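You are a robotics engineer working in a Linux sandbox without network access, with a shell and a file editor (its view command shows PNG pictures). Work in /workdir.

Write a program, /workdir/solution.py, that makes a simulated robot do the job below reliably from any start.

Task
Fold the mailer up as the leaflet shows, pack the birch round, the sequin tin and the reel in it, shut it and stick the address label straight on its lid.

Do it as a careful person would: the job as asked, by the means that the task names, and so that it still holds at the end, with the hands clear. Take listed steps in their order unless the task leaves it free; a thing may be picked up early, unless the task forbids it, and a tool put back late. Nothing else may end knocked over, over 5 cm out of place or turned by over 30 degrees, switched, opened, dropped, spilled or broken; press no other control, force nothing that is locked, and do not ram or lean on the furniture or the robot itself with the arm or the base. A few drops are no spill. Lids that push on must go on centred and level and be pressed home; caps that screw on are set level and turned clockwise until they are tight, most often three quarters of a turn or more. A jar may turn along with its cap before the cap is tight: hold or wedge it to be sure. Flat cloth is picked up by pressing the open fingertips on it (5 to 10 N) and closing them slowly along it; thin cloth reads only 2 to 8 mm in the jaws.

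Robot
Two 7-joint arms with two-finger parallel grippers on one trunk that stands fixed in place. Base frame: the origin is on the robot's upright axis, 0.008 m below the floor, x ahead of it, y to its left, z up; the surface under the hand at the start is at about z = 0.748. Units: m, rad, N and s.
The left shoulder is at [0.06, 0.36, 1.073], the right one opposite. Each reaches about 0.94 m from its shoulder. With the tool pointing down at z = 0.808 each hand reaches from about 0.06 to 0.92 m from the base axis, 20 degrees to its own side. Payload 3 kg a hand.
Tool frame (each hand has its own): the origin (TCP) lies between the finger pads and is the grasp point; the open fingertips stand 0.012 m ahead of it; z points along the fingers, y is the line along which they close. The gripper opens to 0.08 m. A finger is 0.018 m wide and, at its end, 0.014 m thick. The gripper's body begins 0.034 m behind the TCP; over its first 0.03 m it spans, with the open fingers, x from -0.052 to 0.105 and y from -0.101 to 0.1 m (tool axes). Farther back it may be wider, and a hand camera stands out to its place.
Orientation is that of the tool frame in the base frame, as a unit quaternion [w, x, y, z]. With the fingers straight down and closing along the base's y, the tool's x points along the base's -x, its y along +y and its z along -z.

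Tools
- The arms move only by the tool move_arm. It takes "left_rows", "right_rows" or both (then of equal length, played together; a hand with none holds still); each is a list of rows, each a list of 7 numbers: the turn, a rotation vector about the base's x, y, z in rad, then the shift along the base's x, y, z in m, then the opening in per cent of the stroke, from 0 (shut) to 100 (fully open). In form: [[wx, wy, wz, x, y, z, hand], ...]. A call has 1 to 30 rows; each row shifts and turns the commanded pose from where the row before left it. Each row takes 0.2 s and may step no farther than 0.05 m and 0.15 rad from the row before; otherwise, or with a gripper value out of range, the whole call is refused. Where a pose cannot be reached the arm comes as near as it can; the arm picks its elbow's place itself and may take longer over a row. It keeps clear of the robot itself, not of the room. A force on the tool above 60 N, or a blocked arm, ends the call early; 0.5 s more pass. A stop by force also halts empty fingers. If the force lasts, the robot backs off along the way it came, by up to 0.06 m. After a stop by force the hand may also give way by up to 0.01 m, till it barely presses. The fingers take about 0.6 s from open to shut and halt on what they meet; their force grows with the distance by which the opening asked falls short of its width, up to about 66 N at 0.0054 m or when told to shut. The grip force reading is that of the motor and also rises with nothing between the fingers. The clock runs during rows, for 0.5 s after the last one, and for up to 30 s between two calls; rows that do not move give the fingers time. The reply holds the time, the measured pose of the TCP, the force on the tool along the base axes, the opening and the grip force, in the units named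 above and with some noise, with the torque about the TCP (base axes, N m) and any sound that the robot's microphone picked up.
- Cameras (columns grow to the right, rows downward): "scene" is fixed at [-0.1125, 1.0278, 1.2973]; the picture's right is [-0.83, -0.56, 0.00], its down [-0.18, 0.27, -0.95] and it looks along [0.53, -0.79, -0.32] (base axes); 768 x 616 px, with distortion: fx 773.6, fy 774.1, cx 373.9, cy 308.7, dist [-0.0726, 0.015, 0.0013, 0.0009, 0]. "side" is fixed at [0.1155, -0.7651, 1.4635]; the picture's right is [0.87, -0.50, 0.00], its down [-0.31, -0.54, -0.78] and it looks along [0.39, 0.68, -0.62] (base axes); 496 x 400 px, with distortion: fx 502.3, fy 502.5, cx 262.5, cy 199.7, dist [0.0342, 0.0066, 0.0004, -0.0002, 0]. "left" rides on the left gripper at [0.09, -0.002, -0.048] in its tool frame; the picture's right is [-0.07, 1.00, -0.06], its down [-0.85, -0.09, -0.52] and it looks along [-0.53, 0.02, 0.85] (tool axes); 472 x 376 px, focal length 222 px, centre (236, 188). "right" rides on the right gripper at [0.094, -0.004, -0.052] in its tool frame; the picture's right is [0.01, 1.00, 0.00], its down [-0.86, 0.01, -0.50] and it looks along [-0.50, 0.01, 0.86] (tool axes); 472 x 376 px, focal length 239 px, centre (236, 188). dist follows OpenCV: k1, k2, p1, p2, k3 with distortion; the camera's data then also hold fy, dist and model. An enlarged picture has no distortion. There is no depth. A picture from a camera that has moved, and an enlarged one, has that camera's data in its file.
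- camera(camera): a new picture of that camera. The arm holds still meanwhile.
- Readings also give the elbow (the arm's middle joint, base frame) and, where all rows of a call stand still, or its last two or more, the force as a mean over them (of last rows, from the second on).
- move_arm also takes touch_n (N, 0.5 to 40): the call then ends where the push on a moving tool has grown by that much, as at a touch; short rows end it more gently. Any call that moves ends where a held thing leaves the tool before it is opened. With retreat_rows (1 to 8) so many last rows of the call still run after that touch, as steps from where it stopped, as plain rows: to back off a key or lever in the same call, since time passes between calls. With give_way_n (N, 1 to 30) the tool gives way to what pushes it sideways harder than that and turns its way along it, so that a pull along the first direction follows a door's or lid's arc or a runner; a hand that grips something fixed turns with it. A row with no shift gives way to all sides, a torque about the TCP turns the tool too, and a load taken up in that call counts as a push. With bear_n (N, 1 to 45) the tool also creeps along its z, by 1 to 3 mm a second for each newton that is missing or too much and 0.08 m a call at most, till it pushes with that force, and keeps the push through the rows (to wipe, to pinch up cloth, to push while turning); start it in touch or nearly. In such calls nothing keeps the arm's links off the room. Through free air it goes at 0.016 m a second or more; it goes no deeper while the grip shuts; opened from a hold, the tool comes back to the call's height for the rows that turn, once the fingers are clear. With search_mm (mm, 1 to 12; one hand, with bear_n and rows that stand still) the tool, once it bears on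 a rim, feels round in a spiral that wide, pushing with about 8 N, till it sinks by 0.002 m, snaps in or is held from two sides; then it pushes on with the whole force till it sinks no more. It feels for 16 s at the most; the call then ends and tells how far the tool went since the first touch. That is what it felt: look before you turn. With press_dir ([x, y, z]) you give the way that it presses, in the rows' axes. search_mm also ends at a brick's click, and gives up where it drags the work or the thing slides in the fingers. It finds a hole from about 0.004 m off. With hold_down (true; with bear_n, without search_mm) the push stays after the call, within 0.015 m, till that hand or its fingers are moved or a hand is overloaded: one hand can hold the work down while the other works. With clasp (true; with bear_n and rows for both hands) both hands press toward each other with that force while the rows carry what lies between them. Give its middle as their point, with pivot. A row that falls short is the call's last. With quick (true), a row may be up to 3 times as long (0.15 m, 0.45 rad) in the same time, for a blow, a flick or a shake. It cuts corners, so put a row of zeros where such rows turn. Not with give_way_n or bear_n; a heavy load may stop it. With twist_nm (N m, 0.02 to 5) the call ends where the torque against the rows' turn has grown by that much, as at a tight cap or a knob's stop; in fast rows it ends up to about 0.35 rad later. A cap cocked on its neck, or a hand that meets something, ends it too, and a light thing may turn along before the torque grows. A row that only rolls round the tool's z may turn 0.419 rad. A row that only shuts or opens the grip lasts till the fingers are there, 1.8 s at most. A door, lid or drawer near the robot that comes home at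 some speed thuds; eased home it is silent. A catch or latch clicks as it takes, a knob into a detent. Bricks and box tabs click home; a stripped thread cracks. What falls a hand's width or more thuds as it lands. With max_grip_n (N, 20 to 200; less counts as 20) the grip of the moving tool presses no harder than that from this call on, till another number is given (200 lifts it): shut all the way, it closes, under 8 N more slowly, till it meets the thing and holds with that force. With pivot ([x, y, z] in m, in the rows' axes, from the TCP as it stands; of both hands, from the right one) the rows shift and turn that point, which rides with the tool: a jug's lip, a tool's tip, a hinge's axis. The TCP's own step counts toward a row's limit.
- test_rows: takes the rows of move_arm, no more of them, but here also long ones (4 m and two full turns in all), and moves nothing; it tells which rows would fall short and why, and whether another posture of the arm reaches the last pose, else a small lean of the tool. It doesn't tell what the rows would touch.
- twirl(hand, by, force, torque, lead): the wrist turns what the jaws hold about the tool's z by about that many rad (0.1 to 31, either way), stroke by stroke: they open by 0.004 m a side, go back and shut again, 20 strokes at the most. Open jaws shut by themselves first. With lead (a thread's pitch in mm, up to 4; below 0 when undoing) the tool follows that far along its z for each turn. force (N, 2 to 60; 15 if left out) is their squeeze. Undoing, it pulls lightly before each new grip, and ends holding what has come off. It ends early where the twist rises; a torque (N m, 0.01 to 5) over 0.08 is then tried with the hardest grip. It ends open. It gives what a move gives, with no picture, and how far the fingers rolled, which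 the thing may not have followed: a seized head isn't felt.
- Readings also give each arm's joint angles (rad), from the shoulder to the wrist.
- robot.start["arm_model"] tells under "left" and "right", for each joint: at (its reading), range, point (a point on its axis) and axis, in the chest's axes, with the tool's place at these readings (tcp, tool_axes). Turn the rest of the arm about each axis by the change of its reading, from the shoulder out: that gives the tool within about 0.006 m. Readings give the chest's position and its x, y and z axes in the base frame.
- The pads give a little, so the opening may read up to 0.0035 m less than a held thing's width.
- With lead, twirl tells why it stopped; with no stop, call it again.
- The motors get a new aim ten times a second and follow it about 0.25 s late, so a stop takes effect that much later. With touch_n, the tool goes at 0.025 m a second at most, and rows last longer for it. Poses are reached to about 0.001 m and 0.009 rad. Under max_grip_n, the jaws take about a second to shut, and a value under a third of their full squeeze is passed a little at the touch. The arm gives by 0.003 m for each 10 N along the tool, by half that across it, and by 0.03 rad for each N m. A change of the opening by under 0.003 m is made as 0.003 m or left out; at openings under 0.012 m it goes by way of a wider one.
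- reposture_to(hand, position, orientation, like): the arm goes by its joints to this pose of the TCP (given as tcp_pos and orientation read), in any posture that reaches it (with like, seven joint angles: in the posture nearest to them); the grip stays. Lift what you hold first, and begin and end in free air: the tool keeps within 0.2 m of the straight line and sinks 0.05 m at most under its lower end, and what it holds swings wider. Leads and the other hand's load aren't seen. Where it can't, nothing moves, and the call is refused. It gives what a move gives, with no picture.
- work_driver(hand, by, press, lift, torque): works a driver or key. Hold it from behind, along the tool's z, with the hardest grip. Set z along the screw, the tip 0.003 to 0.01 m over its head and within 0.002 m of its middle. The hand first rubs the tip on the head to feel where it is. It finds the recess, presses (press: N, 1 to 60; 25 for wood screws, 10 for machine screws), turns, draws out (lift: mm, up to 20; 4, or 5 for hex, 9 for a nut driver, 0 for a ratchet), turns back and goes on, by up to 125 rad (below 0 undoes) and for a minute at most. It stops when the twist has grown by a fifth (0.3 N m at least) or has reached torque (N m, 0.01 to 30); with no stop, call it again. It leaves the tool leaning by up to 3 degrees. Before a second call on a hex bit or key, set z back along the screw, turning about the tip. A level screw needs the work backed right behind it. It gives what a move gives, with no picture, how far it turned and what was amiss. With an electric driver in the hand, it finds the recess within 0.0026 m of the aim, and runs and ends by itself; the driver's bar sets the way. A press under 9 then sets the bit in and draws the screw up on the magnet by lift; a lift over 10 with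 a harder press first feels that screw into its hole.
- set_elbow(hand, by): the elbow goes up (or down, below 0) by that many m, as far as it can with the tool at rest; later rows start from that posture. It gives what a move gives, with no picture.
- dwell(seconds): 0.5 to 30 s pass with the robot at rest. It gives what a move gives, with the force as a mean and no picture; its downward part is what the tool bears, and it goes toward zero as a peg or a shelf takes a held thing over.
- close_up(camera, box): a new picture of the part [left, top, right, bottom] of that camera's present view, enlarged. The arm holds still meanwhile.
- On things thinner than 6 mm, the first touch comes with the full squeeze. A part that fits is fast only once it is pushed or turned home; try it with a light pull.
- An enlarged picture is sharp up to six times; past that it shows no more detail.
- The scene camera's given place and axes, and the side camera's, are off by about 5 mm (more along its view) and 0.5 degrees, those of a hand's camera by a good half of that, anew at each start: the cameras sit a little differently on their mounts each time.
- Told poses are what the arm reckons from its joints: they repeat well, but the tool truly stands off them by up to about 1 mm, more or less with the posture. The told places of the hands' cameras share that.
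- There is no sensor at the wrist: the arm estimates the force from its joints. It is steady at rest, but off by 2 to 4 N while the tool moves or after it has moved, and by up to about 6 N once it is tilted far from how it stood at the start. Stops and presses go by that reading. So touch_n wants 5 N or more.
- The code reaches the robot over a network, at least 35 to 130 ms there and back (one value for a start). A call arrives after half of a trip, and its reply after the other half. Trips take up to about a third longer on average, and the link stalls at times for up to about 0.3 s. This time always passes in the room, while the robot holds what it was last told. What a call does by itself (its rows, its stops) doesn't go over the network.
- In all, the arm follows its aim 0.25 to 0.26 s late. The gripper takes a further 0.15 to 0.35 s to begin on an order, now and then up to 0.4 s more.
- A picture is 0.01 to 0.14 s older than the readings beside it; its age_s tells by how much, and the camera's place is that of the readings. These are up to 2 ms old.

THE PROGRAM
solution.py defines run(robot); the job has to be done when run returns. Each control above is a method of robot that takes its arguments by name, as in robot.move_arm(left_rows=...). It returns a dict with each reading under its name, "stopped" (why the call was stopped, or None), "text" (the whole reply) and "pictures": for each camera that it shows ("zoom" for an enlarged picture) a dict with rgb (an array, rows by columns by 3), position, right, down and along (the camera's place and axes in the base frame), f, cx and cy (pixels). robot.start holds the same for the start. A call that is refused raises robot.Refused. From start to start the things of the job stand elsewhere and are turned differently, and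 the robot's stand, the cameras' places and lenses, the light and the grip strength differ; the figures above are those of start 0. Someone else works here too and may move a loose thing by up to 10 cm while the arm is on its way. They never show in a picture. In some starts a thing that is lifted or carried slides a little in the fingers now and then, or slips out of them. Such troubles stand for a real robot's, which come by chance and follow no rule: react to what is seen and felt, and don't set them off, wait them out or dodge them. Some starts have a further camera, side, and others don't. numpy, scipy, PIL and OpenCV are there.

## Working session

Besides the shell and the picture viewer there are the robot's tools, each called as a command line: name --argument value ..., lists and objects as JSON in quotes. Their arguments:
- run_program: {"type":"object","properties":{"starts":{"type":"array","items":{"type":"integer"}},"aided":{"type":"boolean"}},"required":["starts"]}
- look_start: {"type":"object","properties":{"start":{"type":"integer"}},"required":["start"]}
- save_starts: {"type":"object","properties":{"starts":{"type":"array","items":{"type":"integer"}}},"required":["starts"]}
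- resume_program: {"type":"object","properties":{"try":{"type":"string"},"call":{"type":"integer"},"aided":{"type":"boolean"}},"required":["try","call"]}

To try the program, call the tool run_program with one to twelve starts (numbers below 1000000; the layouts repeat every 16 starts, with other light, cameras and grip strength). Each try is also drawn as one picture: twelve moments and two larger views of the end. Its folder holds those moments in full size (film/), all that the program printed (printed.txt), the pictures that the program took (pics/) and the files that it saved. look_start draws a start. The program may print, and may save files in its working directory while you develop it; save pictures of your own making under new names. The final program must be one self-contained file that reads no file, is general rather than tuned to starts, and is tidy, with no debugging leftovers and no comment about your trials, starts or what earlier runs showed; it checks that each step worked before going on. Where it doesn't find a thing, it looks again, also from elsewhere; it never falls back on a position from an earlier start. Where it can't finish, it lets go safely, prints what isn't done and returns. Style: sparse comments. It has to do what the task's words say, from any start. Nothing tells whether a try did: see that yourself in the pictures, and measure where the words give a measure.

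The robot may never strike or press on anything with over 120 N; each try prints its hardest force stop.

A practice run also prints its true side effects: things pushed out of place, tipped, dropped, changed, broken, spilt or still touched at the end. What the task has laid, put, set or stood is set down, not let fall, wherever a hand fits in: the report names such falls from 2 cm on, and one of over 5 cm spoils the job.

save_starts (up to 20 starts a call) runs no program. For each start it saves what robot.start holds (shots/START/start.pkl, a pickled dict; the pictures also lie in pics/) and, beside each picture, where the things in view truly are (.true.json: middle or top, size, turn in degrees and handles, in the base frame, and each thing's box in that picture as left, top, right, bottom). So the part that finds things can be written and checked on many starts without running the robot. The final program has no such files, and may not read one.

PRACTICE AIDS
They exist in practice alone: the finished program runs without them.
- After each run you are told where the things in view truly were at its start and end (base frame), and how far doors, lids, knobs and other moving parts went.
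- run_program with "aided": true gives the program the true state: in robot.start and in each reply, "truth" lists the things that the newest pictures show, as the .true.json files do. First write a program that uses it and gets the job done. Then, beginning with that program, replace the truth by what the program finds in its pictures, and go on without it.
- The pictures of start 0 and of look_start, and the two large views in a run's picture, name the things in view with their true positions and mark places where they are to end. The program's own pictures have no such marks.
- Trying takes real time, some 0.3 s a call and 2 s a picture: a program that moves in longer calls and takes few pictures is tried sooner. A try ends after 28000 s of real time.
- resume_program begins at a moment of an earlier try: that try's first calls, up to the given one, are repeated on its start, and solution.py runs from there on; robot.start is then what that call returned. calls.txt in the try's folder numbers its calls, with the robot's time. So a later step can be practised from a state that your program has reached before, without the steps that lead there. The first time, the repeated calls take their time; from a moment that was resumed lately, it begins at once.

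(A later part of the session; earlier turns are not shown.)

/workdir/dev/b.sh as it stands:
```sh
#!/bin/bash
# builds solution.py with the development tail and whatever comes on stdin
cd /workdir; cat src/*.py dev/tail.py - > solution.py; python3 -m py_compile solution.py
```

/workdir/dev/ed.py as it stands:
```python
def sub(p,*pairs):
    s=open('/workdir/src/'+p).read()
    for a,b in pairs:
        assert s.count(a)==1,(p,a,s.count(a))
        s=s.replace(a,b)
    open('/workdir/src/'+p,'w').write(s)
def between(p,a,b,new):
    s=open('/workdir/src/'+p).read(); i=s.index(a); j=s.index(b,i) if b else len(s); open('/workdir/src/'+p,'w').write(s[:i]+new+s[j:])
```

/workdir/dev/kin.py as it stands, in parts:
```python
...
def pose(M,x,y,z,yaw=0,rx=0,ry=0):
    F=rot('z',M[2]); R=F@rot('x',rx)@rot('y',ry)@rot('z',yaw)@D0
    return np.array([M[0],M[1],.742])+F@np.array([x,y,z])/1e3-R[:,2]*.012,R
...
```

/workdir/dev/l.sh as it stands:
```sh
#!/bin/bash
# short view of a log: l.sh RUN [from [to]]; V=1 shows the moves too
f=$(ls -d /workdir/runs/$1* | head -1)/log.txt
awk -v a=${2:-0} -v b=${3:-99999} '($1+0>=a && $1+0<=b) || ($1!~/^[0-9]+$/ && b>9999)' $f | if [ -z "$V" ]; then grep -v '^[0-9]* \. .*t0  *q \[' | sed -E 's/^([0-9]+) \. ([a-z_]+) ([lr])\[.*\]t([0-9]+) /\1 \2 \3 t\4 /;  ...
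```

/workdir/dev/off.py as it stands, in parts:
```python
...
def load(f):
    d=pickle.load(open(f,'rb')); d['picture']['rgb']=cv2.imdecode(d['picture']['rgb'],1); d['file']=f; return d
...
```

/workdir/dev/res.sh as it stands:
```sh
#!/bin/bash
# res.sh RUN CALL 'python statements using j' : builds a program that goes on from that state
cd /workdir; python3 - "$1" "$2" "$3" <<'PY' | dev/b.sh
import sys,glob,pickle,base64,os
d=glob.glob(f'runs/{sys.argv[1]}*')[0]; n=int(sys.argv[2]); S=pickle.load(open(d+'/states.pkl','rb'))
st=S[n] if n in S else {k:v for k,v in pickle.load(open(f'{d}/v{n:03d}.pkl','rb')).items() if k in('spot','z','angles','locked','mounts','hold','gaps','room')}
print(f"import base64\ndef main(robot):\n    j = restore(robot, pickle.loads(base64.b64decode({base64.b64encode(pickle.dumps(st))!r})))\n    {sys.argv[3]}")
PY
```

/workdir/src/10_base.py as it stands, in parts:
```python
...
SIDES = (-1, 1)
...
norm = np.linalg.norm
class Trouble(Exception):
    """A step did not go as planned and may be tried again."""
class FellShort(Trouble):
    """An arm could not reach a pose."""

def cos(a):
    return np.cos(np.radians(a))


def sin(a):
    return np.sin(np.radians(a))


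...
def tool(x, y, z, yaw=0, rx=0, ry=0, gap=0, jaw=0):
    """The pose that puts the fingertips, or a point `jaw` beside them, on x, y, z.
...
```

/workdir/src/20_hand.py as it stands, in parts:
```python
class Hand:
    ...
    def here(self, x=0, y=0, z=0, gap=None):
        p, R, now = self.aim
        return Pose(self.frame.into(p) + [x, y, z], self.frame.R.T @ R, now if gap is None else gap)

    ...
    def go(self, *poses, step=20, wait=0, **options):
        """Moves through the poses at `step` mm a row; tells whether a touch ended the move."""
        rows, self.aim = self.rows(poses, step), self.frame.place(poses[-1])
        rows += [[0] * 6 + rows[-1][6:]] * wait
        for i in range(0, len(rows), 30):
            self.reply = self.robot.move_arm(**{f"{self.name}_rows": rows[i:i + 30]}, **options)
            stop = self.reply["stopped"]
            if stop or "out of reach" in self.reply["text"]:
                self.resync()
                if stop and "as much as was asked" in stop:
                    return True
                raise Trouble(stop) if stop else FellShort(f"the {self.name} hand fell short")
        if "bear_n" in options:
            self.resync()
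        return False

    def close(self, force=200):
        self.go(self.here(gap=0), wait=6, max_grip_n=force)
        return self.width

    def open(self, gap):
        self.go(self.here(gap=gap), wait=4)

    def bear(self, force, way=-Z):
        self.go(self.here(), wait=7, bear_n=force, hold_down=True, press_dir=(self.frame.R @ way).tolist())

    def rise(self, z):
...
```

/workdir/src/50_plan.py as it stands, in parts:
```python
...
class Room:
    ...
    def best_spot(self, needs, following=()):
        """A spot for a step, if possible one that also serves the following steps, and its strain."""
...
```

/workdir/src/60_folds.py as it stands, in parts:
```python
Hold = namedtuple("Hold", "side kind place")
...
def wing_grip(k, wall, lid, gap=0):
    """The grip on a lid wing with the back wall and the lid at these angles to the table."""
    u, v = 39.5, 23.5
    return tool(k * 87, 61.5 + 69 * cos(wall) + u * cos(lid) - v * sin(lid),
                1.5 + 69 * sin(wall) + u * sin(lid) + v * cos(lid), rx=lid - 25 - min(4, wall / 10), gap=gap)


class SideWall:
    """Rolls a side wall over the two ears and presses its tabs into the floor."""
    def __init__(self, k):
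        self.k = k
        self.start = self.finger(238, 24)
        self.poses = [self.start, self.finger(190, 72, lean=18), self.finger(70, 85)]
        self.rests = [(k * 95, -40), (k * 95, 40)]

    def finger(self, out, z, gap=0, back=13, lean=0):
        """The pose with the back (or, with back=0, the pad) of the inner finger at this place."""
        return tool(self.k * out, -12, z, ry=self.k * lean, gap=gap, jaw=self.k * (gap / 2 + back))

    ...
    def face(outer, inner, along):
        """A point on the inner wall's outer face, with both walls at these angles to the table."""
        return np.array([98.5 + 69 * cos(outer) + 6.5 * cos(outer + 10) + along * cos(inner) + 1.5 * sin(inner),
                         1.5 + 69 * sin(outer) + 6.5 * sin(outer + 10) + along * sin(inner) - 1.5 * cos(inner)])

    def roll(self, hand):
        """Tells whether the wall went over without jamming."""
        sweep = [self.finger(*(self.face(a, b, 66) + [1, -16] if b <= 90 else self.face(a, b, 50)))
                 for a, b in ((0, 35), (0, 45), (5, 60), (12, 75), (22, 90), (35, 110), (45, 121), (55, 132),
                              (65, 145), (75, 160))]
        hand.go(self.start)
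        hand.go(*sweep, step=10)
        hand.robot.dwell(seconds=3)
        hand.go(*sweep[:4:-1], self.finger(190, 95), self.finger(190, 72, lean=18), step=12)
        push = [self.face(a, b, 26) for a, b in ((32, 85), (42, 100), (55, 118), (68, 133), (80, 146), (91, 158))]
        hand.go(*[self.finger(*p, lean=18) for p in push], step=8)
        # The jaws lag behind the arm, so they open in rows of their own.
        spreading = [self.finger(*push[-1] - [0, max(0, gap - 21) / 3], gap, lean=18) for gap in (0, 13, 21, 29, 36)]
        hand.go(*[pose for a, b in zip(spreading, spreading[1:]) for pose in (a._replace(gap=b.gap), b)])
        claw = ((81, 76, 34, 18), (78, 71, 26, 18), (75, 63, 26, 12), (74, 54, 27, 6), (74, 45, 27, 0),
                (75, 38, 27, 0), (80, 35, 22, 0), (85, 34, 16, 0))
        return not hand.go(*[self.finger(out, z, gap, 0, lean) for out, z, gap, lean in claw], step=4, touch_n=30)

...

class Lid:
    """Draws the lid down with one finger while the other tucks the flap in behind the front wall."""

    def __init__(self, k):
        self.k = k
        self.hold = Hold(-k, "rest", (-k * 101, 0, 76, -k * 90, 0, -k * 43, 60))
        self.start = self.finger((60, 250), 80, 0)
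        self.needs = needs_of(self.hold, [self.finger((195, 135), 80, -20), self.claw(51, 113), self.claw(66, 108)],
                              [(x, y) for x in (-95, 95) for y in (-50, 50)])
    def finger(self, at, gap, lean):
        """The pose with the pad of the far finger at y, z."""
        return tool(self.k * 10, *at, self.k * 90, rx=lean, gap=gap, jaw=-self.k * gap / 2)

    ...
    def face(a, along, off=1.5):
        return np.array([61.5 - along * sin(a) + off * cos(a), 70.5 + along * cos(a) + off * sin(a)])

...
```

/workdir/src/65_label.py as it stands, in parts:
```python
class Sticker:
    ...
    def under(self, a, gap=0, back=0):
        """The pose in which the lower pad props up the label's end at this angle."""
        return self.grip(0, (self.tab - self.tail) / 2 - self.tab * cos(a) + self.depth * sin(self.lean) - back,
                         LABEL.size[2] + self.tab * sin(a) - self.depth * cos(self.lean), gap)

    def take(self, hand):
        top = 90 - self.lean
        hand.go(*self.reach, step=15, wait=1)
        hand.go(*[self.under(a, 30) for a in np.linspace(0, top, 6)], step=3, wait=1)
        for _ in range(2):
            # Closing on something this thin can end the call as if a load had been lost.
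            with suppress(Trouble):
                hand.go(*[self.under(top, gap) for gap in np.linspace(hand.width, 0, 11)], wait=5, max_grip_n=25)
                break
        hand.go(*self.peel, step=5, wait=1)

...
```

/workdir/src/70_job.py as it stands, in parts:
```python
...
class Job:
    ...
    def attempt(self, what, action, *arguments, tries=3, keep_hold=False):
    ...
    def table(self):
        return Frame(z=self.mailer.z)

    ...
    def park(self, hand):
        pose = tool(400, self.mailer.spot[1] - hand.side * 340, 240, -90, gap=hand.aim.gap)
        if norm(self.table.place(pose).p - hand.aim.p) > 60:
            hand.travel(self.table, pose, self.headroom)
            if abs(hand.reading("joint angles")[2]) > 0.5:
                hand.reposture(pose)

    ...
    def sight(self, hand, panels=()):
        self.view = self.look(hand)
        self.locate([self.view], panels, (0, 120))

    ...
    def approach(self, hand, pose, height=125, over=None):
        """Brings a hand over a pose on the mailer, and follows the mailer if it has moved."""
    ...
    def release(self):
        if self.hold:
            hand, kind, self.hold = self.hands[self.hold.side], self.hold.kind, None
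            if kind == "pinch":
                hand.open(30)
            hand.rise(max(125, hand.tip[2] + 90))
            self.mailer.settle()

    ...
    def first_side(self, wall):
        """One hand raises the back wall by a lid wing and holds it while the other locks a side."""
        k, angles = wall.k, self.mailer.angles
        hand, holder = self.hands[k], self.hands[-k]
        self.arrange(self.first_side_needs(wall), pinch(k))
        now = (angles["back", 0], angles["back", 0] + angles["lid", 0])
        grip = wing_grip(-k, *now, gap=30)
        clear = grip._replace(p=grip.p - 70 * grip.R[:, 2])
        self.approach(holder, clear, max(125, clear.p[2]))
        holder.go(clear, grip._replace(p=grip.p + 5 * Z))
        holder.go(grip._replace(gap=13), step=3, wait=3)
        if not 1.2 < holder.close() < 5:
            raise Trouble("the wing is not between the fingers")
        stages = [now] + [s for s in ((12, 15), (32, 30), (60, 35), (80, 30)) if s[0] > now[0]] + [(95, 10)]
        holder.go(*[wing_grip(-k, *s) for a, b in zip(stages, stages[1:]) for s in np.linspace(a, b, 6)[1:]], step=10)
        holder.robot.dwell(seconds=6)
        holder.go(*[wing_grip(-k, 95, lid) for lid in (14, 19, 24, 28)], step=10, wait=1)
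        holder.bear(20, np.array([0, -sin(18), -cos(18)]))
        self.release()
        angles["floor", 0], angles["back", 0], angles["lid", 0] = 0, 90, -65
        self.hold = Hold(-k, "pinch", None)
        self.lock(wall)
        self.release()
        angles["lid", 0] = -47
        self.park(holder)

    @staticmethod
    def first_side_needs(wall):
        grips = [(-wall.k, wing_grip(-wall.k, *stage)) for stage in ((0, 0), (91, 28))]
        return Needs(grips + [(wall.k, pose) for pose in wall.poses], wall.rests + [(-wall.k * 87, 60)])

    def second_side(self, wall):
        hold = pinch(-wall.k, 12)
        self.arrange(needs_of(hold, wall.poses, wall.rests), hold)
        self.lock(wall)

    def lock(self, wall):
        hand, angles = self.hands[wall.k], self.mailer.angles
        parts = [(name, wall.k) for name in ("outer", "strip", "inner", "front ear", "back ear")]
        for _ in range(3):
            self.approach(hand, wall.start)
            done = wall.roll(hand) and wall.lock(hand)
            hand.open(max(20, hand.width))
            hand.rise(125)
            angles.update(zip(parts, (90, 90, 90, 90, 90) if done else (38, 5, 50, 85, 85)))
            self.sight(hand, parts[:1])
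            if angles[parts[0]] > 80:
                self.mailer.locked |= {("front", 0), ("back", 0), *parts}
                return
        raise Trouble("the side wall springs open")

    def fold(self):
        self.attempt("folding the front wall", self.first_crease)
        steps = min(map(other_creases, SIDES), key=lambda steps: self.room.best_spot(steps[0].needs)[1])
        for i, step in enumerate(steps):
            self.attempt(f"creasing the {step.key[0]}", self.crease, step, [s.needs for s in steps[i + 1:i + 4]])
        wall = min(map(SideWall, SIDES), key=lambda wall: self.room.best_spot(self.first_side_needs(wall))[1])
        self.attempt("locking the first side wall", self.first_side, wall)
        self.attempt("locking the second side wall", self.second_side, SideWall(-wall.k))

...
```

```bash
cd /workdir && for r in 063_start96 063_start97 063_start98 063_start99 063_start100; do echo "## $r"; V=1 dev/l.sh $r | grep -E "\. (roll|lock) " | awk '/roll/{n++; if(n%6>=4||n%6==0)print; k=0} /lock/{k++; if(k==1||k==3)print}' | sed -E 's/M\[[^]]*\]//' | cut -c1-130; done; for r in 101 102 103 107 108 110 111; do echo "## $r"; V=1 dev/l.sh 071_start$r | grep -E "\. (roll|lock) " | awk '/roll/{n++; if(n%6>=4||n%6==0)print; k=0} /lock/{k++; if(k==1||k==3)print}' | sed -E 's/M\[[^]]*\]//' | cut -c1-130 | head -8; done
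```

```text
## 063_start96
251 . roll l[-85.3 -11. 84.5] F[-1 2 1] w0.0 t0 LFE=89 LBE=89 LOW=88 LWT=5 LIW=65
252 . roll l[-102.6 -11.8 79.5] F[2 0 2] w36.0 t0 LOW=82 LIW=73
253 . roll l[-90.3 -11.1 39. ] F[8 0 11] w18.4 t0 FW=87 LOW=90 LWT=27 LIW=134
254 . lock l[-93.2 -11.1 36.6] F[6 1 7] w11.9 t0 LWT=44 LIW=128
256 . lock l[-102.7 -10.7 26.1] F[8 -2 27] w18.4 t0 LWT=85 LIW=96 heard: click, click
281 . roll r[83.9 -12.7 84.1] F[-1 1 0] w0.0 t0 RFE=90 RBE=90 ROW=90 RWT=5 RIW=63
282 . roll r[101.3 -12. 79. ] F[0 3 2] w36.0 t0 ROW=84 RIW=71
283 . roll r[88.6 -11.7 39. ] F[-8 -1 11] w19.0 t0 ROW=90 RWT=24 RIW=136
284 . lock r[92.9 -11.5 35.5] F[-3 2 3] w10.5 t0 RWT=47 RIW=128
286 . lock r[100.8 -11.7 26.1] F[-10 -5 28] w18.0 t0 RWT=84 RIW=96 heard: click, click
## 063_start97
217 . roll l[-84.5 -12.8 84.2] F[-3 -2 4] w0.0 t0 FW=88 LFE=90 LBE=90 LOW=90 LWT=6 LIW=63
218 . roll l[-101.6 -13.2 79.1] F[0 -4 4] w36.1 t0 LOW=84 LIW=72
219 . roll l[-90.4 -12.5 37.5] F[5 -2 11] w18.2 t0 LOW=90 LWT=29 LIW=133
220 . lock l[-94.5 -12.3 35. ] F[1 -1 5] w9.9 t0 LWT=50 LIW=126
222 . lock l[-102. -12.1 25.8] F[5 -8 29] w17.9 t0 LWT=90 LIW=90 heard: click, click
247 . roll r[84.4 -12.1 84.9] F[1 0 2] w0.0 t0 RFE=90 RBE=90 ROW=90 RWT=6 RIW=60
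248 . roll r[101.1 -12.5 79.6] F[-2 1 3] w35.6 t0 ROW=84 RIW=70
249 . roll r[89.9 -11.9 37.9] F[-6 -3 9] w18.5 t0 ROW=90 RWT=27 RIW=134
250 . lock r[93.5 -12.5 35.4] F[-3 0 3] w9.6 t0 RWT=51 RIW=126
252 . lock r[100.4 -11.2 26.3] F[-9 -6 26] w18.2 t0 RWT=83 RIW=97 heard: click, click
## 063_start98
244 . roll r[85. -12.3 84.6] F[2 2 0] w0.0 t0 RFE=90 RBE=89 ROW=89 RWT=5 RIW=65
245 . roll r[101.8 -12.8 79.3] F[1 0 0] w36.0 t0 ROW=84 RIW=71
246 . roll r[88.4 -11. 39.7] F[-9 3 7] w18.5 t0 ROW=90 RWT=24 RIW=136
247 . lock r[91.9 -10.8 36.2] F[-6 5 -1] w12.0 t0 RWT=46 RIW=127
249 . lock r[101.8 -11.6 26.6] F[-9 -5 28] w18.7 t0 RWT=82 RIW=98 heard: click, click
274 . roll l[-83.9 -11.4 84.4] F[-2 -1 2] w0.0 t0 LFE=90 LBE=90 LOW=90 LWT=6 LIW=63
275 . roll l[-101.2 -10.8 79.5] F[0 -1 1] w36.5 t0 LOW=87 LIW=68
276 . roll l[-89.1 -9.7 39.3] F[6 0 11] w18.0 t0 LOW=90 LWT=27 LIW=134
277 . lock l[-92.9 -10.4 36.2] F[2 0 5] w11.5 t0 LWT=46 LIW=127
279 . lock l[-101.2 -10.5 26.4] F[7 -8 30] w18.0 t0 LWT=86 LIW=95 heard: click, click
## 063_start99
215 . roll r[85.9 -11.7 83.6] F[3 -1 2] w0.0 t0 RFE=89 RBE=89 ROW=87 RWT=6 RIW=68
216 . roll r[103.1 -11.9 79.6] F[1 -3 5] w35.9 t0 RFE=87 ROW=64 RWT=10 RIW=88
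217 . roll r[91.2 -10.4 72.7] F[2 -2 7] w26.2 t0 FW=87 L=-57 RBE=96 RWT=72 RIW=36 stopped in row 10 (right hand): the force on the
## 063_start100
274 . roll l[-84.3 -10.4 84.3] F[-4 0 0] w0.0 t0 LFE=90 LBE=90 LOW=90 LWT=5 LIW=64
275 . roll l[-101.8 -10.6 79.2] F[-1 0 0] w36.0 t0 LOW=85 LIW=70
276 . roll l[-88.3 -10.3 38.6] F[7 -1 8] w20.6 t0 LOW=90 LWT=22 LIW=136
277 . lock l[-92.2 -10.3 35.1] F[6 0 0] w14.0 t0 LWT=40 LIW=130
279 . lock l[-102. -9.6 28. ] F[7 -6 33] w18.5 t0 LWT=70 LIW=107 RLW=87
308 . roll r[84.2 -11.4 84.6] F[2 -1 1] w0.0 t0 RFE=90 RBE=90 ROW=90 RWT=6 RIW=61
309 . roll r[101.9 -11. 79. ] F[-3 -1 3] w36.0 t0 ROW=85 RIW=69
310 . roll r[88.3 -11.2 37.8] F[-8 -1 8] w20.6 t0 ROW=90 RWT=21 RIW=137
311 . lock r[92.7 -11.8 34.7] F[-6 -2 2] w14.3 t0 RWT=39 RIW=130
313 . lock r[101.1 -11.3 25.9] F[-9 -9 28] w17.8 t0 RWT=84 RIW=96 heard: click, click
## 101
260 . roll r[85. -12.4 84.4] F[0 2 1] w0.0 t0 RFE=90 ROW=90 RWT=5 RIW=64
261 . roll r[101.8 -11.9 74.7] F[-3 0 4] w36.0 t0 ROW=83 RWT=8 RIW=84
262 . roll r[89.3 -11.7 38.7] F[-9 3 7] w21.2 t0 FW=87 ROW=90 RWT=18 RIW=138
263 . lock r[92.3 -11.8 36.8] F[-10 4 4] w17.7 t0 L=-69 RWT=30 RIW=133
265 . lock r[101.2 -12. 27.6] F[-9 -3 25] w18.3 t0 RWT=73 RIW=98
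365 . roll r[85. -12.5 83.4] F[-2 -1 0] w0.0 t0
366 . roll r[101.5 -12.3 73.5] F[-3 0 1] w36.0 t0 ROW=44 RIW=80
367 . roll r[93.6 -10. 73.3] F[1 0 4] w25.5 t0 ROW=52 RWT=46 RIW=73
## 102
290 . roll l[-86.3 -11.2 83.8] F[-1 0 1] w0.0 t0 LFE=90 LOW=90 LWT=7 LIW=63
291 . roll l[-104.4 -10.4 79.4] F[-1 -3 13] w35.9 t0 LFE=87 LOW=71 LWT=10 LIW=85
292 . roll l[-88.6 -6.9 81.5] F[0 -1 8] w26.3 t0 LOW=86 LIW=77
## 103
233 . roll r[85.4 -12.1 83.7] F[2 -1 1] w0.0 t0 RFE=90 ROW=90 RWT=6 RIW=64
234 . roll r[102.5 -12.3 74.1] F[-1 0 3] w35.9 t0 ROW=82 RWT=9 RIW=84
235 . roll r[92.4 -12.3 35.1] F[-3 -1 7] w17.0 t0 FW=86 ROW=90 RWT=35 RIW=130
236 . lock r[96.4 -13.1 33.9] F[3 -2 7] w8.9 t0 RWT=57 RIW=123
238 . lock r[104. -12. 25.5] F[-9 -6 37] w17.8 t0 RWT=91 RIW=89 heard: click, click
268 . roll l[-85.9 -11. 84.1] F[-3 1 1] w0.0 t0 LFE=90 LOW=90 LWT=6 LIW=61
269 . roll l[-103. -11.1 74.9] F[-1 2 4] w36.3 t0 LOW=82 LWT=9 LIW=81
270 . roll l[-92. -11.2 35.9] F[4 -1 4] w16.6 t0 LOW=90 LWT=36 LIW=130
## 107
240 . roll r[85.2 -12.1 84.6] F[2 1 2] w0.0 t0 RFE=90 ROW=90 RWT=5 RIW=62
241 . roll r[102.3 -12.2 74.5] F[-1 -2 6] w35.9 t0 ROW=82 RWT=9 RIW=83
242 . roll r[91.9 -11.7 37.6] F[-1 2 3] w14.6 t0 FW=87 ROW=90 RWT=41 RIW=128 stopped in row 14 (right hand): the held thing left t
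286 . roll r[85.5 -11.4 84.1] F[2 -1 1] w0.0 t0 ROW=66 RIW=79
287 . roll r[102.6 -11.3 73.8] F[1 -2 3] w35.9 t0 ROW=48 RWT=24 RIW=92
288 . roll r[94.8 -9.9 74. ] F[2 -2 6] w26.3 t0 ROW=57 RWT=26
301 . roll r[85.3 -12.1 84.8] F[1 0 1] w0.0 t0 ROW=65 RIW=78
302 . roll r[103.4 -11.8 74.3] F[-1 1 3] w35.9 t0 ROW=48 RWT=22 RIW=92
## 108
234 . roll l[-85.6 -12.1 84.2] F[0 2 1] w0.0 t0 LFE=90 LOW=90 LWT=5 LIW=63
235 . roll l[-102. -12.1 74.2] F[0 -2 3] w36.0 t0 LOW=84 LWT=9 LIW=82
236 . roll l[-92.5 -12.1 35.7] F[4 3 5] w18.2 t0 FW=87 L=-80 LOW=90 LWT=32 LIW=132
237 . lock l[-96.3 -13.2 34. ] F[-2 0 2] w10.9 t0 LWT=50 LIW=125
239 . lock l[-103.7 -11.9 27.7] F[7 -7 42] w18.5 t0 LWT=70 LIW=107
## 110
230 . roll r[84.4 -12.3 84.6] F[3 -1 2] w0.0 t0 L=-66 RFE=90 ROW=90 RWT=5 RIW=65
231 . roll r[103.3 -12.2 80.4] F[6 -7 22] w35.4 t0 ROW=72 RWT=10 RIW=82
232 . roll r[89.9 -10.8 82.6] F[3 -2 8] w26.5 t0 ROW=82 RWT=22 RIW=61
284 . roll r[85.4 -11.1 84.1] F[3 -2 3] w0.0 t0 RFE=89 RBE=89 ROW=85 RWT=19 RIW=59
285 . roll r[104.6 -11.6 77.2] F[6 -4 13] w36.0 t0 RFE=85 RBE=86 ROW=59 RWT=32 RIW=76
286 . roll r[94. -10.4 73.2] F[6 2 8] w25.8 t0 ROW=66 RWT=83 RIW=26
337 . roll r[86. -11.5 84. ] F[3 -1 3] w0.0 t0 ROW=68 RWT=60 RIW=31
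338 . roll r[102.7 -11.5 74.1] F[1 0 4] w36.0 t0 ROW=52 RWT=69 RIW=40
## 111
239 . roll r[85.6 -11.9 84.2] F[1 2 0] w0.0 t0 RFE=90 ROW=90 RWT=5 RIW=65
240 . roll r[102.5 -11.9 74.2] F[1 0 3] w36.0 t0 ROW=82 RWT=8 RIW=86
241 . roll r[90.1 -11.5 39.4] F[-5 -3 9] w19.0 t0 FW=88 ROW=90 RWT=22 RIW=137
242 . lock r[95.4 -11.8 37.3] F[0 -1 7] w8.6 t0 RWT=54 RIW=125
244 . lock r[101.9 -12. 28. ] F[-5 -9 30] w17.8 t0 RWT=70 RIW=110
278 . roll l[-84.4 -10.7 84.3] F[-3 0 2] w0.0 t0 LFE=90 LOW=90 LWT=6 LIW=62
279 . roll l[-103.6 -11. 79.9] F[-6 -6 18] w36.0 t0 LOW=65 LWT=12 LIW=88
280 . roll l[-90.2 -9.9 73.6] F[-2 -1 6] w26.2 t0 LOW=71 LWT=81 LIW=28
```

```bash
cd /workdir && f(){ V=1 dev/l.sh $1 $2 $3 | grep -v "travel\|approach" | cut -c1-150; }; echo "#101"; f 071_start101 245 285; echo "#108"; f 071_start108 219 252; echo "#111";  f 071_start111 224 256 | grep -v roll
```

```text
#101
246 . first_side l[-88.2 80.3 111.2] F[0 3 2] w2.9 M[517 181 -89]t1 BW=91 L=-67
247 . bear l[-88.5 79.9 109.4] F[1 5 18] w2.9 M[517 181 -89]t0
248 . open r[61. -62. 38.] F[-1 0 0] w29.9 M[516 181 -89]t0
249 . rise r[60.8 -62.3 128.5] F[-1 -2 1] w29.9 M[516 181 -89]t0
251 . rise r[105.9 -99.3 214.6] F[-3 -1 -1] w29.9 M[516 181 -89]t0
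254 fit 0.81 err [-2. -0.7 0.9] LLW:93/90
256 . roll r[252. -11.6 23.9] F[-2 -1 -1] w0.0 M[516 181 -90]t0
257 . roll r[84.3 -11.8 92.6] F[0 1 1] w0.0 M[514 181 -90]t0 RBE=89 ROW=64 RWT=10 RIW=86
259 . roll r[202.8 -12.4 67.8] F[-2 1 -1] w0.0 M[514 181 -90]t0 ROW=30 RWT=1 RIW=49
260 . roll r[85. -12.4 84.4] F[0 2 1] w0.0 M[513 181 -90]t0 RFE=90 ROW=90 RWT=5 RIW=64
261 . roll r[101.8 -11.9 74.7] F[-3 0 4] w36.0 M[514 181 -90]t0 ROW=83 RWT=8 RIW=84
262 . roll r[89.3 -11.7 38.7] F[-9 3 7] w21.2 M[513 179 -90]t0 FW=87 ROW=90 RWT=18 RIW=138
263 . lock r[92.3 -11.8 36.8] F[-10 4 4] w17.7 M[512 179 -89]t0 L=-69 RWT=30 RIW=133
264 . lock r[100.5 -12.4 33.8] F[-12 2 -2] w20.0 M[510 172 -88]t0 LLW=87 RWT=36
265 . lock r[101.2 -12. 27.6] F[-9 -3 25] w18.3 M[510 172 -88]t0 RWT=73 RIW=98
266 . lock r[99.2 -12.4 33.2] F[-3 1 0] w18.3 M[510 172 -88]t1 RWT=60 RIW=110
267 . lock r[97. -13.1 31.9] F[6 -5 2] w9.0 M[510 178 -88]t1 L=-72 LLW=90 RIW=121
268 . lock r[102.1 -12.2 32.2] F[-8 0 -1] w19.4 M[509 178 -89]t0 RWT=57
269 . lock r[101.7 -11.3 27.8] F[-3 -7 29] w18.6 M[509 178 -89]t0 RWT=70 RIW=110
270 . lock r[98.9 -12.3 32.8] F[-4 1 -4] w18.3 M[508 178 -89]t0 RWT=60 RIW=116
271 . lock r[95.6 -12.1 33.1] F[3 -3 1] w9.0 M[508 180 -89]t0 RIW=121
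272 . lock r[101.4 -12.6 31.9] F[-7 1 -2] w19.1 M[507 179 -89]t0
273 . lock r[100.6 -11.7 27.8] F[-3 -7 27] w18.3 M[507 179 -89]t0 RWT=70 RIW=110
274 . lock r[98. -12.6 31.6] F[-5 0 -1] w18.3 M[507 179 -89]t0 L=-75 RWT=62 RIW=114
275 . lock r[92.3 -11.2 28.1] F[5 -7 31] w17.4 M[507 179 -89]t0 RWT=68 RIW=102
276 . open r[93.1 -11.8 29.1] F[-3 0 1] w20.3 M[506 179 -89]t0 RWT=62 RIW=107
277 . rise r[93.6 -12.3 109.5] F[-1 0 -1] w20.0 M[498 180 -90]t0 RFE=85 RBE=85 ROW=52 RWT=37 RIW=77
278 fit 0.10 err [11.9 0.4 -1.6] L:-66/-73 RFE:90/85 RBE:90/85 ROW:88/52 RWT:90/37 RIW:90/77
278 fit 0.05 err [26.4 -9.5 20.9] L:-66/-73 RFE:90/85 RBE:90/85 ROW:90/52 RWT:90/37 RIW:90/77
278 fit 0.05 err [26.2 -9.6 21.1] L:-66/-73 RFE:90/85 RBE:90/85 ROW:90/52 RWT:90/37 RIW:90/77
278 PRINT locking the first side wall: the mailer does not look as expected
280 . open r[93.7 -12.4 109.5] F[-3 -1 -1] w35.1 M[498 181 -90]t0 L=-85 RBE=88
284 . open l[-86.2 78.7 84.1] F[1 0 0] w18.0 M[495 181 -90]t11 BW=46 RIW=72
285 . rise l[-86.7 78.7 240.8] F[1 1 -1] w18.0 M[495 181 -90]t11
#108
219 . first_side r[88. 93.6 101.4] F[3 4 1] w2.8 M[456 92 -96]t1 FW=92 BW=88 L=-81
221 . first_side r[87.3 80.6 110.5] F[2 2 0] w2.8 M[457 92 -96]t0 BW=92 L=-67
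222 . bear r[87.4 80.8 110. ] F[5 5 18] w2.8 M[457 92 -96]t0
223 . open l[-63. -63.2 38. ] F[1 1 1] w29.7 M[454 94 -95]t0 RLW=90
224 . rise l[-63. -63. 128.6] F[0 2 0] w29.7 M[453 94 -95]t0
225 . rise l[-62.5 -63.2 214.8] F[0 2 -1] w29.7 M[452 94 -95]t0 L=-70
228 fit 0.78 err [0.2 0.8 0. ] 
230 . roll l[-250.3 -12. 23.8] F[0 1 2] w0.0 M[449 94 -95]t0
231 . roll l[-83.3 -12.2 93.4] F[-1 1 2] w0.0 M[447 94 -95]t0 L=-74 LFE=87 LBE=89 LOW=67 LWT=10 LIW=84
233 . roll l[-202. -12.3 68.4] F[1 2 0] w0.0 M[447 94 -95]t0 LFE=84 LOW=32 LWT=1 LIW=48
234 . roll l[-85.6 -12.1 84.2] F[0 2 1] w0.0 M[445 94 -95]t0 LFE=90 LOW=90 LWT=5 LIW=63
235 . roll l[-102. -12.1 74.2] F[0 -2 3] w36.0 M[445 94 -95]t0 LOW=84 LWT=9 LIW=82
236 . roll l[-92.5 -12.1 35.7] F[4 3 5] w18.2 M[442 97 -96]t0 FW=87 L=-80 LOW=90 LWT=32 LIW=132
237 . lock l[-96.3 -13.2 34. ] F[-2 0 2] w10.9 M[441 98 -96]t0 LWT=50 LIW=125
238 . lock l[-102.9 -12.5 32.7] F[6 1 -1] w19.2 M[438 102 -98]t0 L=-86
239 . lock l[-103.7 -11.9 27.7] F[7 -7 42] w18.5 M[438 103 -98]t0 LWT=70 LIW=107
240 . lock l[-98.8 -12.6 33.7] F[1 0 0] w18.5 M[437 102 -97]t1 LWT=58 LIW=113
241 . lock l[-96.9 -14.1 32.4] F[-5 -5 -1] w9.1 M[435 98 -97]t0 LIW=121
242 . lock l[-103. -11.4 32.3] F[6 1 -1] w19.2 M[432 100 -97]t0
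243 . lock l[-102.7 -11.5 25.5] F[9 -6 36] w18.2 M[431 100 -97]t0 LWT=90 LIW=90 heard: click, click
244 . lock l[-99.7 -12.6 32.4] F[1 1 -1] w18.2 M[428 98 -96]t1
245 . lock l[-93.1 -11.8 25.4] F[-1 -7 38] w15.0 M[428 98 -96]t0 BW=89
246 . open l[-93.2 -11.3 26. ] F[-1 2 0] w19.9 M[426 97 -95]t0
247 . rise l[-94. -11.6 112.6] F[2 2 0] w19.9 M[426 97 -95]t0
248 fit 0.16 err [22. -0.7 1.1] L:-69/-87 LLW:96/93
248 fit 0.83 err [0.7 -0.5 0. ] L:-69/-87 LLW:96/93
248 fit 0.88 err [0.7 0.9 -0.5] L:-69/-87 LLW:96/93
249 . open r[90.2 106.6 85.1] F[1 -2 1] w29.7 M[416 98 -95]t51 L=-55
250 . rise r[90.4 107. 175.3] F[1 -1 0] w29.7 M[415 98 -94]t52
251 . rise r[524.4 -2.2 235.6] F[-1 0 1] w29.7 M[414 97 -93]t53
252 == locking the second side wall cpu 51
252 spot [490. 120. -105.] 0.07 
252 way 9 0.07
252 way 9 0.00
#111
224 . first_side l[-87. 92.6 101.2] F[-5 6 1] w2.6 M[518 100 -85]t1 BW=90 L=-84
226 . first_side l[-87.1 81. 110.8] F[-4 5 1] w2.6 M[518 100 -85]t1 L=-68
227 . bear l[-86.8 81.3 109.3] F[-5 6 20] w2.6 M[518 100 -85]t0
228 . open r[61.1 -61.3 37.8] F[-1 1 0] w29.8 M[518 100 -85]t0
229 . rise r[61.2 -62.1 127.9] F[1 0 0] w29.8 M[518 100 -85]t0
230 . rise r[60.9 -61.9 215. ] F[0 0 -1] w29.8 M[518 100 -85]t0
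233 fit 0.83 err [-0.6 0.8 0.5] 
242 . lock r[95.4 -11.8 37.3] F[0 -1 7] w8.6 M[514 99 -86]t0 RWT=54 RIW=125
243 . lock r[101.8 -11.9 33.2] F[-8 2 0] w18.0 M[513 97 -85]t0 RWT=57 RIW=122
244 . lock r[101.9 -12. 28. ] F[-5 -9 30] w17.8 M[513 97 -85]t0 RWT=70 RIW=110
245 . lock r[99.8 -12.3 33.2] F[-2 0 -1] w17.8 M[513 97 -85]t0 RWT=62 RIW=114
246 . lock r[96.8 -12.8 33.6] F[2 -2 0] w8.6 M[513 98 -86]t0 RWT=58 RIW=121
247 . lock r[102. -12.3 32.4] F[-9 2 -3] w18.2 M[513 97 -85]t0
248 . lock r[101.7 -11.8 27.7] F[-7 -8 31] w18.0 M[513 97 -85]t0 RWT=70 RIW=110
249 . lock r[99.9 -12.9 32.2] F[0 0 -2] w17.8 M[513 97 -85]t0 RWT=63 RIW=114
250 . lock r[96.4 -13. 32.7] F[4 -4 1] w8.6 M[512 98 -86]t0 RWT=59 RIW=121
251 . lock r[101.9 -12.8 31.7] F[-6 2 -2] w18.2 M[512 97 -85]t0
252 . lock r[101.6 -12.3 25.7] F[-6 -7 28] w17.8 M[512 96 -85]t0 RWT=90 RIW=91 heard: click, click
253 . lock r[99.5 -13. 32.1] F[0 0 -1] w17.8 M[512 96 -85]t0
254 . lock r[94.3 -12. 25.8] F[7 -11 26] w15.6 M[512 97 -85]t0
255 . open r[95.2 -11.9 26.2] F[0 1 0] w19.9 M[512 97 -85]t0
256 . rise r[93.8 -12.9 112. ] F[-1 -1 0] w19.9 M[512 97 -85]t0
```

```bash
cd /workdir && grep -n "bear(" /tmp/src_063/70_job.py; n=$(grep "== locking the first" runs/063_start102/log.txt | cut -d' ' -f1); V=1 dev/l.sh 063_start102 $((n+10)) $((n+30)) | grep -E "first_side|bear|open|rise" | tail -6 | cut -c1-150
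dev/res.sh 071_start101 254 '
    h = j.hands[1]
    def A(out, z, gap): return tool(out, -12, z, gap=gap)
    def show(): a = true_angles(); log("   ", [a[n, 1] for n in ("outer", "strip", "inner", "front ear", "back ear")])
    for z in (22, 18, 14, 11, 8, 6):
        h.go(A(108, z, 18), step=1.5, wait=2); show()
    for x in (104, 100, 96, 92):
        h.go(A(x, 8, 18), step=1.5, wait=2); show()
'
```

```text
175:            hand.bear(25 if hold.kind == "press" else 20)
265:        holder.bear(15, np.array([0, -sin(18), -cos(18)]))
256 . rise l[-60.5 -61.9 127.8] F[1 0 2] w29.9 M[527 -100 -110]t0 BW=45 L=-20
257 . rise l[-60.4 -62.6 215.2] F[-1 0 1] w29.9 M[525 -99 -110]t0
262 . open l[-250.8 -11.8 125.4] F[0 0 2] w15.1 M[525 -99 -110]t0
263 . rise l[-250.9 -11.6 239.8] F[0 0 1] w15.1 M[525 -99 -110]t0
265 . open r[87.2 77.3 88.7] F[0 0 1] w17.7 M[529 -100 -110]t20 BW=41 L=-34
266 . rise r[87.5 77.4 239.2] F[0 0 1] w17.7 M[529 -100 -110]t20
```

resume_program --try "071_start101" --call 268 --aided true

```text
start 101: the program ran to its end; ended at 674 s after 10 calls; force stops 0; side effects: post box left dust is still touched; post box right roll is still touched; picture: runs/072_start101/film.png
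truly, at the start (base frame, m): mailer middle [0.522, 0.213, 0.751], turned -161.0 degrees; birch round middle [0.486, 0.455, 0.766], turned 70.0 degrees; mailer inside top [0.523, 0.209, 0.752], turned -161.0 degrees; sequin tin middle [0.566, 0.461, 0.766], turned 172.0 degrees; reel middle [0.631, 0.481, 0.766], turned 67.0 degrees; address label middle [0.646, -0.224, 0.824], turned -59.0 degrees; mailer right back ear middle [0.436, 0.084, 0.751], turned to 0.0 degrees (shut 90.0, open 0.0); mailer right front ear middle [0.375, 0.263, 0.751], turned to -0.0 degrees (shut 90.0, open 0.0); mailer front wall middle [0.491, 0.303, 0.751], turned to 0.0 degrees (shut 90.0, open 0.0); mailer right lid wing middle [0.476, -0.004, 0.751], turned to 0.0 degrees (shut 90.0, open 0.0); goods board middle [0.561, 0.479, 0.753], turned -79.0 degrees; mailer right wall top middle [0.36, 0.158, 0.751], turned to -0.0 degrees (shut 90.0, open 0.0); mailer right outer wall middle [0.396, 0.17, 0.751], turned to -0.0 degrees (shut 90.0, open 0.0); mailer right inner wall middle [0.325, 0.146, 0.751], turned to -0.0 degrees (shut 90.0, open 0.0); mailer back wall middle [0.553, 0.121, 0.751], turned to -0.0 degrees (shut 90.0, open 0.0); mailer lid middle [0.583, 0.032, 0.751], turned to 0.0 degrees (shut 90.0, open 0.0)
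truly, at the end (base frame, m): mailer middle [0.511, 0.176, 0.751], turned -87.0 degrees; birch round middle [0.486, 0.455, 0.766], turned 70.0 degrees; mailer inside top [0.515, 0.176, 0.752], turned -87.0 degrees; sequin tin middle [0.566, 0.461, 0.766], turned 172.0 degrees; reel middle [0.631, 0.481, 0.766], turned 67.0 degrees; address label middle [0.646, -0.224, 0.824], turned -59.0 degrees; mailer right inner wall middle [0.516, 0.084, 0.785], turned to 89.2 degrees (shut 90.0, open 0.0); mailer right outer wall middle [0.516, 0.078, 0.785], turned to 90.5 degrees (shut 90.0, open 0.0); mailer left lid wing middle [0.616, 0.269, 0.862], turned to 89.7 degrees (shut 90.0, open 0.0); mailer right front ear middle [0.481, 0.079, 0.785], turned to 90.3 degrees (shut 90.0, open 0.0); mailer right wall top middle [0.516, 0.082, 0.82], turned to 91.0 degrees (shut 90.0, open 0.0); mailer right back ear middle [0.549, 0.083, 0.783], turned to 90.2 degrees (shut 90.0, open 0.0); mailer lid middle [0.628, 0.182, 0.837], turned to -73.8 degrees (shut 90.0, open 0.0); mailer left back ear middle [0.539, 0.274, 0.783], turned to 85.5 degrees (shut 90.0, open 0.0); mailer front wall middle [0.448, 0.172, 0.785], turned to 88.0 degrees (shut 90.0, open 0.0); mailer back wall middle [0.571, 0.179, 0.785], turned to 91.1 degrees (shut 90.0, open 0.0)
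truly, parts that move: mailer right back ear turns from 90 (shut) to 0 (open) degrees: 0 at the start, 0 to 143.5 on the way, 90.2 at the end; mailer right front ear turns from 90 (shut) to 0 (open) degrees: -0 at the start, -21.3 to 143 on the way, 90.3 at the end; mailer front wall turns from 90 (shut) to 0 (open) degrees: 0 at the start, 0 to 153 on the way, 88 at the end; mailer right lid wing turns from 90 (shut) to 0 (open) degrees: 0 at the start, 0 to 156 on the way, 92.5 at the end; mailer right wall top turns from 90 (shut) to 0 (open) degrees: -0 at the start, -0 to 91 on the way, 91 at the end; mailer right outer wall turns from 90 (shut) to 0 (open) degrees: -0 at the start, -0 to 90.5 on the way, 90.5 at the end; mailer right inner wall turns from 90 (shut) to 0 (open) degrees: -0 at the start, -0 to 138.2 on the way, 89.2 at the end; mailer back wall turns from 90 (shut) to 0 (open) degrees: -0 at the start, -0 to 92.2 on the way, 91.1 at the end
```

```bash
cd /workdir && V=1 dev/l.sh 072 | cut -c1-150
```

```text
1 . main r[105.2 -12.4 28.6] F[-8 -4 9] w19.4 M[510 175 -87]t0 FW=87 L=-74 TF=84 LBE=86 LLW=89 RFE=90 RBE=90 ROW=90 RWT=63 RIW=117
1 [90.2, 63.2, 116.6, 89.8, 89.8]
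2 . main r[105.1 -12.3 28.1] F[-6 -6 16] w19.1 M[510 175 -87]t0 RWT=68 RIW=112
2 [90.0, 67.8, 112.1, 89.6, 89.6]
3 . main r[104.9 -12.1 27.8] F[-3 -9 24] w18.8 M[510 175 -87]t0
3 [90.0, 69.2, 110.8, 89.6, 89.6]
4 . main r[104.7 -12. 27.7] F[-1 -11 31] w18.6 M[510 175 -87]t0
4 [89.9, 70.2, 109.9, 89.6, 89.6]
5 . main r[104.4 -11.9 25.5] F[-1 -12 33] w18.3 M[510 175 -87]t0 RWT=91 RIW=89 heard: click, click
5 [89.7, 91.0, 89.3, 89.5, 89.6]
6 . main r[104.2 -11.8 25.5] F[0 -13 36] w18.0 M[510 175 -87]t0
6 [89.8, 91.0, 89.3, 89.6, 89.6]
7 . main r[103.4 -11.9 25.6] F[3 -13 34] w18.0 M[510 175 -87]t0
7 [90.4, 91.0, 89.3, 90.1, 90.0]
8 . main r[102.9 -11.8 25.6] F[13 -15 37] w18.0 M[510 175 -87]t0
8 [90.4, 91.0, 89.2, 90.2, 90.2]
9 . main r[100.4 -9.7 25.7] F[16 -14 37] w18.0 M[511 176 -87]t0 BW=91
9 [90.5, 91.0, 89.2, 90.2, 90.2]
10 . main r[98. -8.6 25.7] F[19 -10 38] w18.0 M[511 176 -87]t0
10 [90.5, 91.0, 89.2, 90.3, 90.2]
10 end cpu 1
```

```bash
cd /workdir && cp -r src /tmp/src_071 && python3 - <<'E'
exec(open('dev/ed.py').read())
sub('10_base.py',('''def cos(a):''','''class Slipped(Trouble):
    """A move ended because the jaws no longer felt what they held."""


def cos(a):'''))
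sub('20_hand.py',('''                raise Trouble(stop) if stop else FellShort(f"the {self.name} hand fell short")
''','''                if not stop:
                    raise FellShort(f"the {self.name} hand fell short")
                raise Slipped(stop) if "left the tool" in stop else Trouble(stop)
'''),('''    def close(self, force=200):''','''    def squeeze(self, *poses, **options):
        """Like go, for card that gives way in the jaws, which the robot may take for a lost load."""
        for _ in range(3):
            with suppress(Slipped):
                return self.go(*poses, **options)
            poses = poses[np.argmin([norm(pose.p - self.here().p) for pose in poses]):]
        return self.go(*poses, **options)

    def close(self, force=200):'''))
sub('65_label.py',('''        for _ in range(2):
            # Closing on something this thin can end the call as if a load had been lost.
            with suppress(Trouble):
                hand.go(*[self.under(top, gap) for gap in np.linspace(hand.width, 0, 11)], wait=5, max_grip_n=25)
                break
''','''        hand.squeeze(*[self.under(top, gap) for gap in np.linspace(30, 0, 11)], wait=5, max_grip_n=25)
'''))
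sub('60_folds.py',("self.finger(190, 72, lean=18), self.finger(70, 85)]","self.finger(190, 72, 32, lean=24), self.finger(70, 85)]"))
between('60_folds.py','    def roll(self, hand):','class Lid:','''    def sweep(self, hand):
        """Creases the outer wall, so that it stands clear of the table."""
        poses = [self.finger(*(self.face(a, b, 66) + [1, -16] if b <= 90 else self.face(a, b, 50)))
                 for a, b in ((0, 35), (0, 45), (5, 60), (12, 75), (22, 90), (35, 110), (45, 121), (55, 132),
                              (65, 145), (75, 160))]
        hand.go(self.start)
        hand.go(*poses, step=10)
        hand.robot.dwell(seconds=3)
        hand.go(*poses[:4:-1], self.finger(190, 95), step=12)

    def roll(self, hand, bent):
        """One finger curls the inner wall in while the other backs the outer wall. Tells whether that went freely."""
        if bent < 62:
            push = [(190, 72)] + [self.face(a, b, 26) for a, b in ((32, 85), (42, 100), (55, 118), (68, 133),
                                                                  (80, 146), (91, 158))]
        else:
            push = [(185, 36), (135, 38), (101, 55), (101, 80), (88, 81)]
        hand.go(self.finger(195, 110, 32, lean=24), wait=3)
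        hand.go(*[self.finger(*p, 32, lean=24) for p in push], step=8)
        claw = ((81, 76, 32, 22), (78, 71, 26, 18), (75, 63, 26, 12), (74, 54, 27, 6), (74, 45, 27, 0),
                (75, 38, 27, 0), (80, 35, 22, 0), (85, 34, 16, 0))
        return not hand.squeeze(*[self.finger(out, z, gap, 0, lean) for out, z, gap, lean in claw], step=4, touch_n=30)

    def lock(self, hand):
        """Squeezes the double wall and presses it down with the palm. Tells whether its tabs clicked."""
        def astride(out, z, gap):
            return tool(self.k * out, -12, z, gap=gap)

        clicks = 0
        for _ in range(4):
            hand.squeeze(astride(95, 34, 0), wait=6, max_grip_n=200)
            if hand.width < 7:
                break
            hand.go(astride(97, 33, 14), *[astride(out, 33, 18) for out in (100, 103, 105)], wait=3)
            for z in range(16, -6, -2):
                if clicks < 2 and norm(hand.force) < 50:
                    hand.go(astride(108, z, 18), step=1.5, wait=2)
                    clicks += hand.reply["text"].count("click")
            hand.go(astride(100, 34, 18), astride(95, 38, 20), step=8)
            if clicks >= 2:
                break
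        return clicks > 0


''')
between('70_job.py','        holder.go(*[wing_grip(-k, 95, lid) for lid in (14, 19, 24, 28)]','    @staticmethod\n    def first_side_needs','''        holder.go(*[wing_grip(-k, 95, lid) for lid in range(14, 43, 4)], step=10, wait=1)
        holder.bear(20, np.array([0, -sin(10), -cos(10)]))
        self.release()
        angles["floor", 0], angles["back", 0], angles["lid", 0] = 0, 90, -53
        self.hold = Hold(-k, "pinch", None)
        self.lock(wall)
        self.release()
        angles["lid", 0] = -47
        self.park(holder)

''')
sub('70_job.py',("((0, 0), (91, 28))","((0, 0), (91, 42))"))
between('70_job.py','            self.approach(hand, wall.start)','    def fold(self):','''            self.approach(hand, wall.start)
            if angles[parts[0]] < 20:
                wall.sweep(hand)
            done = wall.roll(hand, angles[parts[1]] + angles[parts[2]]) and wall.lock(hand)
            hand.open(max(20, hand.width))
            hand.rise(125)
            angles.update(zip(parts, (90, 90, 90, 90, 90) if done else (42, 35, 48, 85, 85)))
            self.sight(hand, () if done else parts[2::-2])
            if done:
                self.mailer.locked |= {("front", 0), ("back", 0), *parts}
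                return
        raise Trouble("the side wall does not lock")

''')
E
grep "== locking the first" runs/071_start*/log.txt
cat > dev/sides.txt <<'E'

    wall = min(map(SideWall, SIDES), key=lambda wall: j.room.best_spot(j.first_side_needs(wall))[1])
    j.attempt("first side", j.first_side, wall, tries=1); j.attempt("second side", j.second_side, SideWall(-wall.k), tries=1)
E
cat > dev/w.sh <<'E'
#!/bin/bash
# the side walls' part of a log
V=1 /workdir/dev/l.sh $1 $2 $3 | grep -v "travel\|approach\| spot \| way \|sweep\|reposture\|rise" | cut -c1-${W:-140}
E
chmod +x dev/w.sh
```

```text
runs/071_start101/log.txt:226 == locking the first side wall cpu 42
runs/071_start102/log.txt:225 == locking the first side wall cpu 34
runs/071_start103/log.txt:208 == locking the first side wall cpu 45
runs/071_start105/log.txt:245 == locking the first side wall cpu 59
runs/071_start107/log.txt:208 == locking the first side wall cpu 43
runs/071_start108/log.txt:208 == locking the first side wall cpu 45
runs/071_start110/log.txt:206 == locking the first side wall cpu 46
runs/071_start111/log.txt:207 == locking the first side wall cpu 38
runs/071_start99/log.txt:208 == locking the first side wall cpu 49
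```

```bash
cd /workdir && dev/res.sh 071_start108 208 "$(cat dev/sides.txt)" && echo ok
```

```text
ok
```

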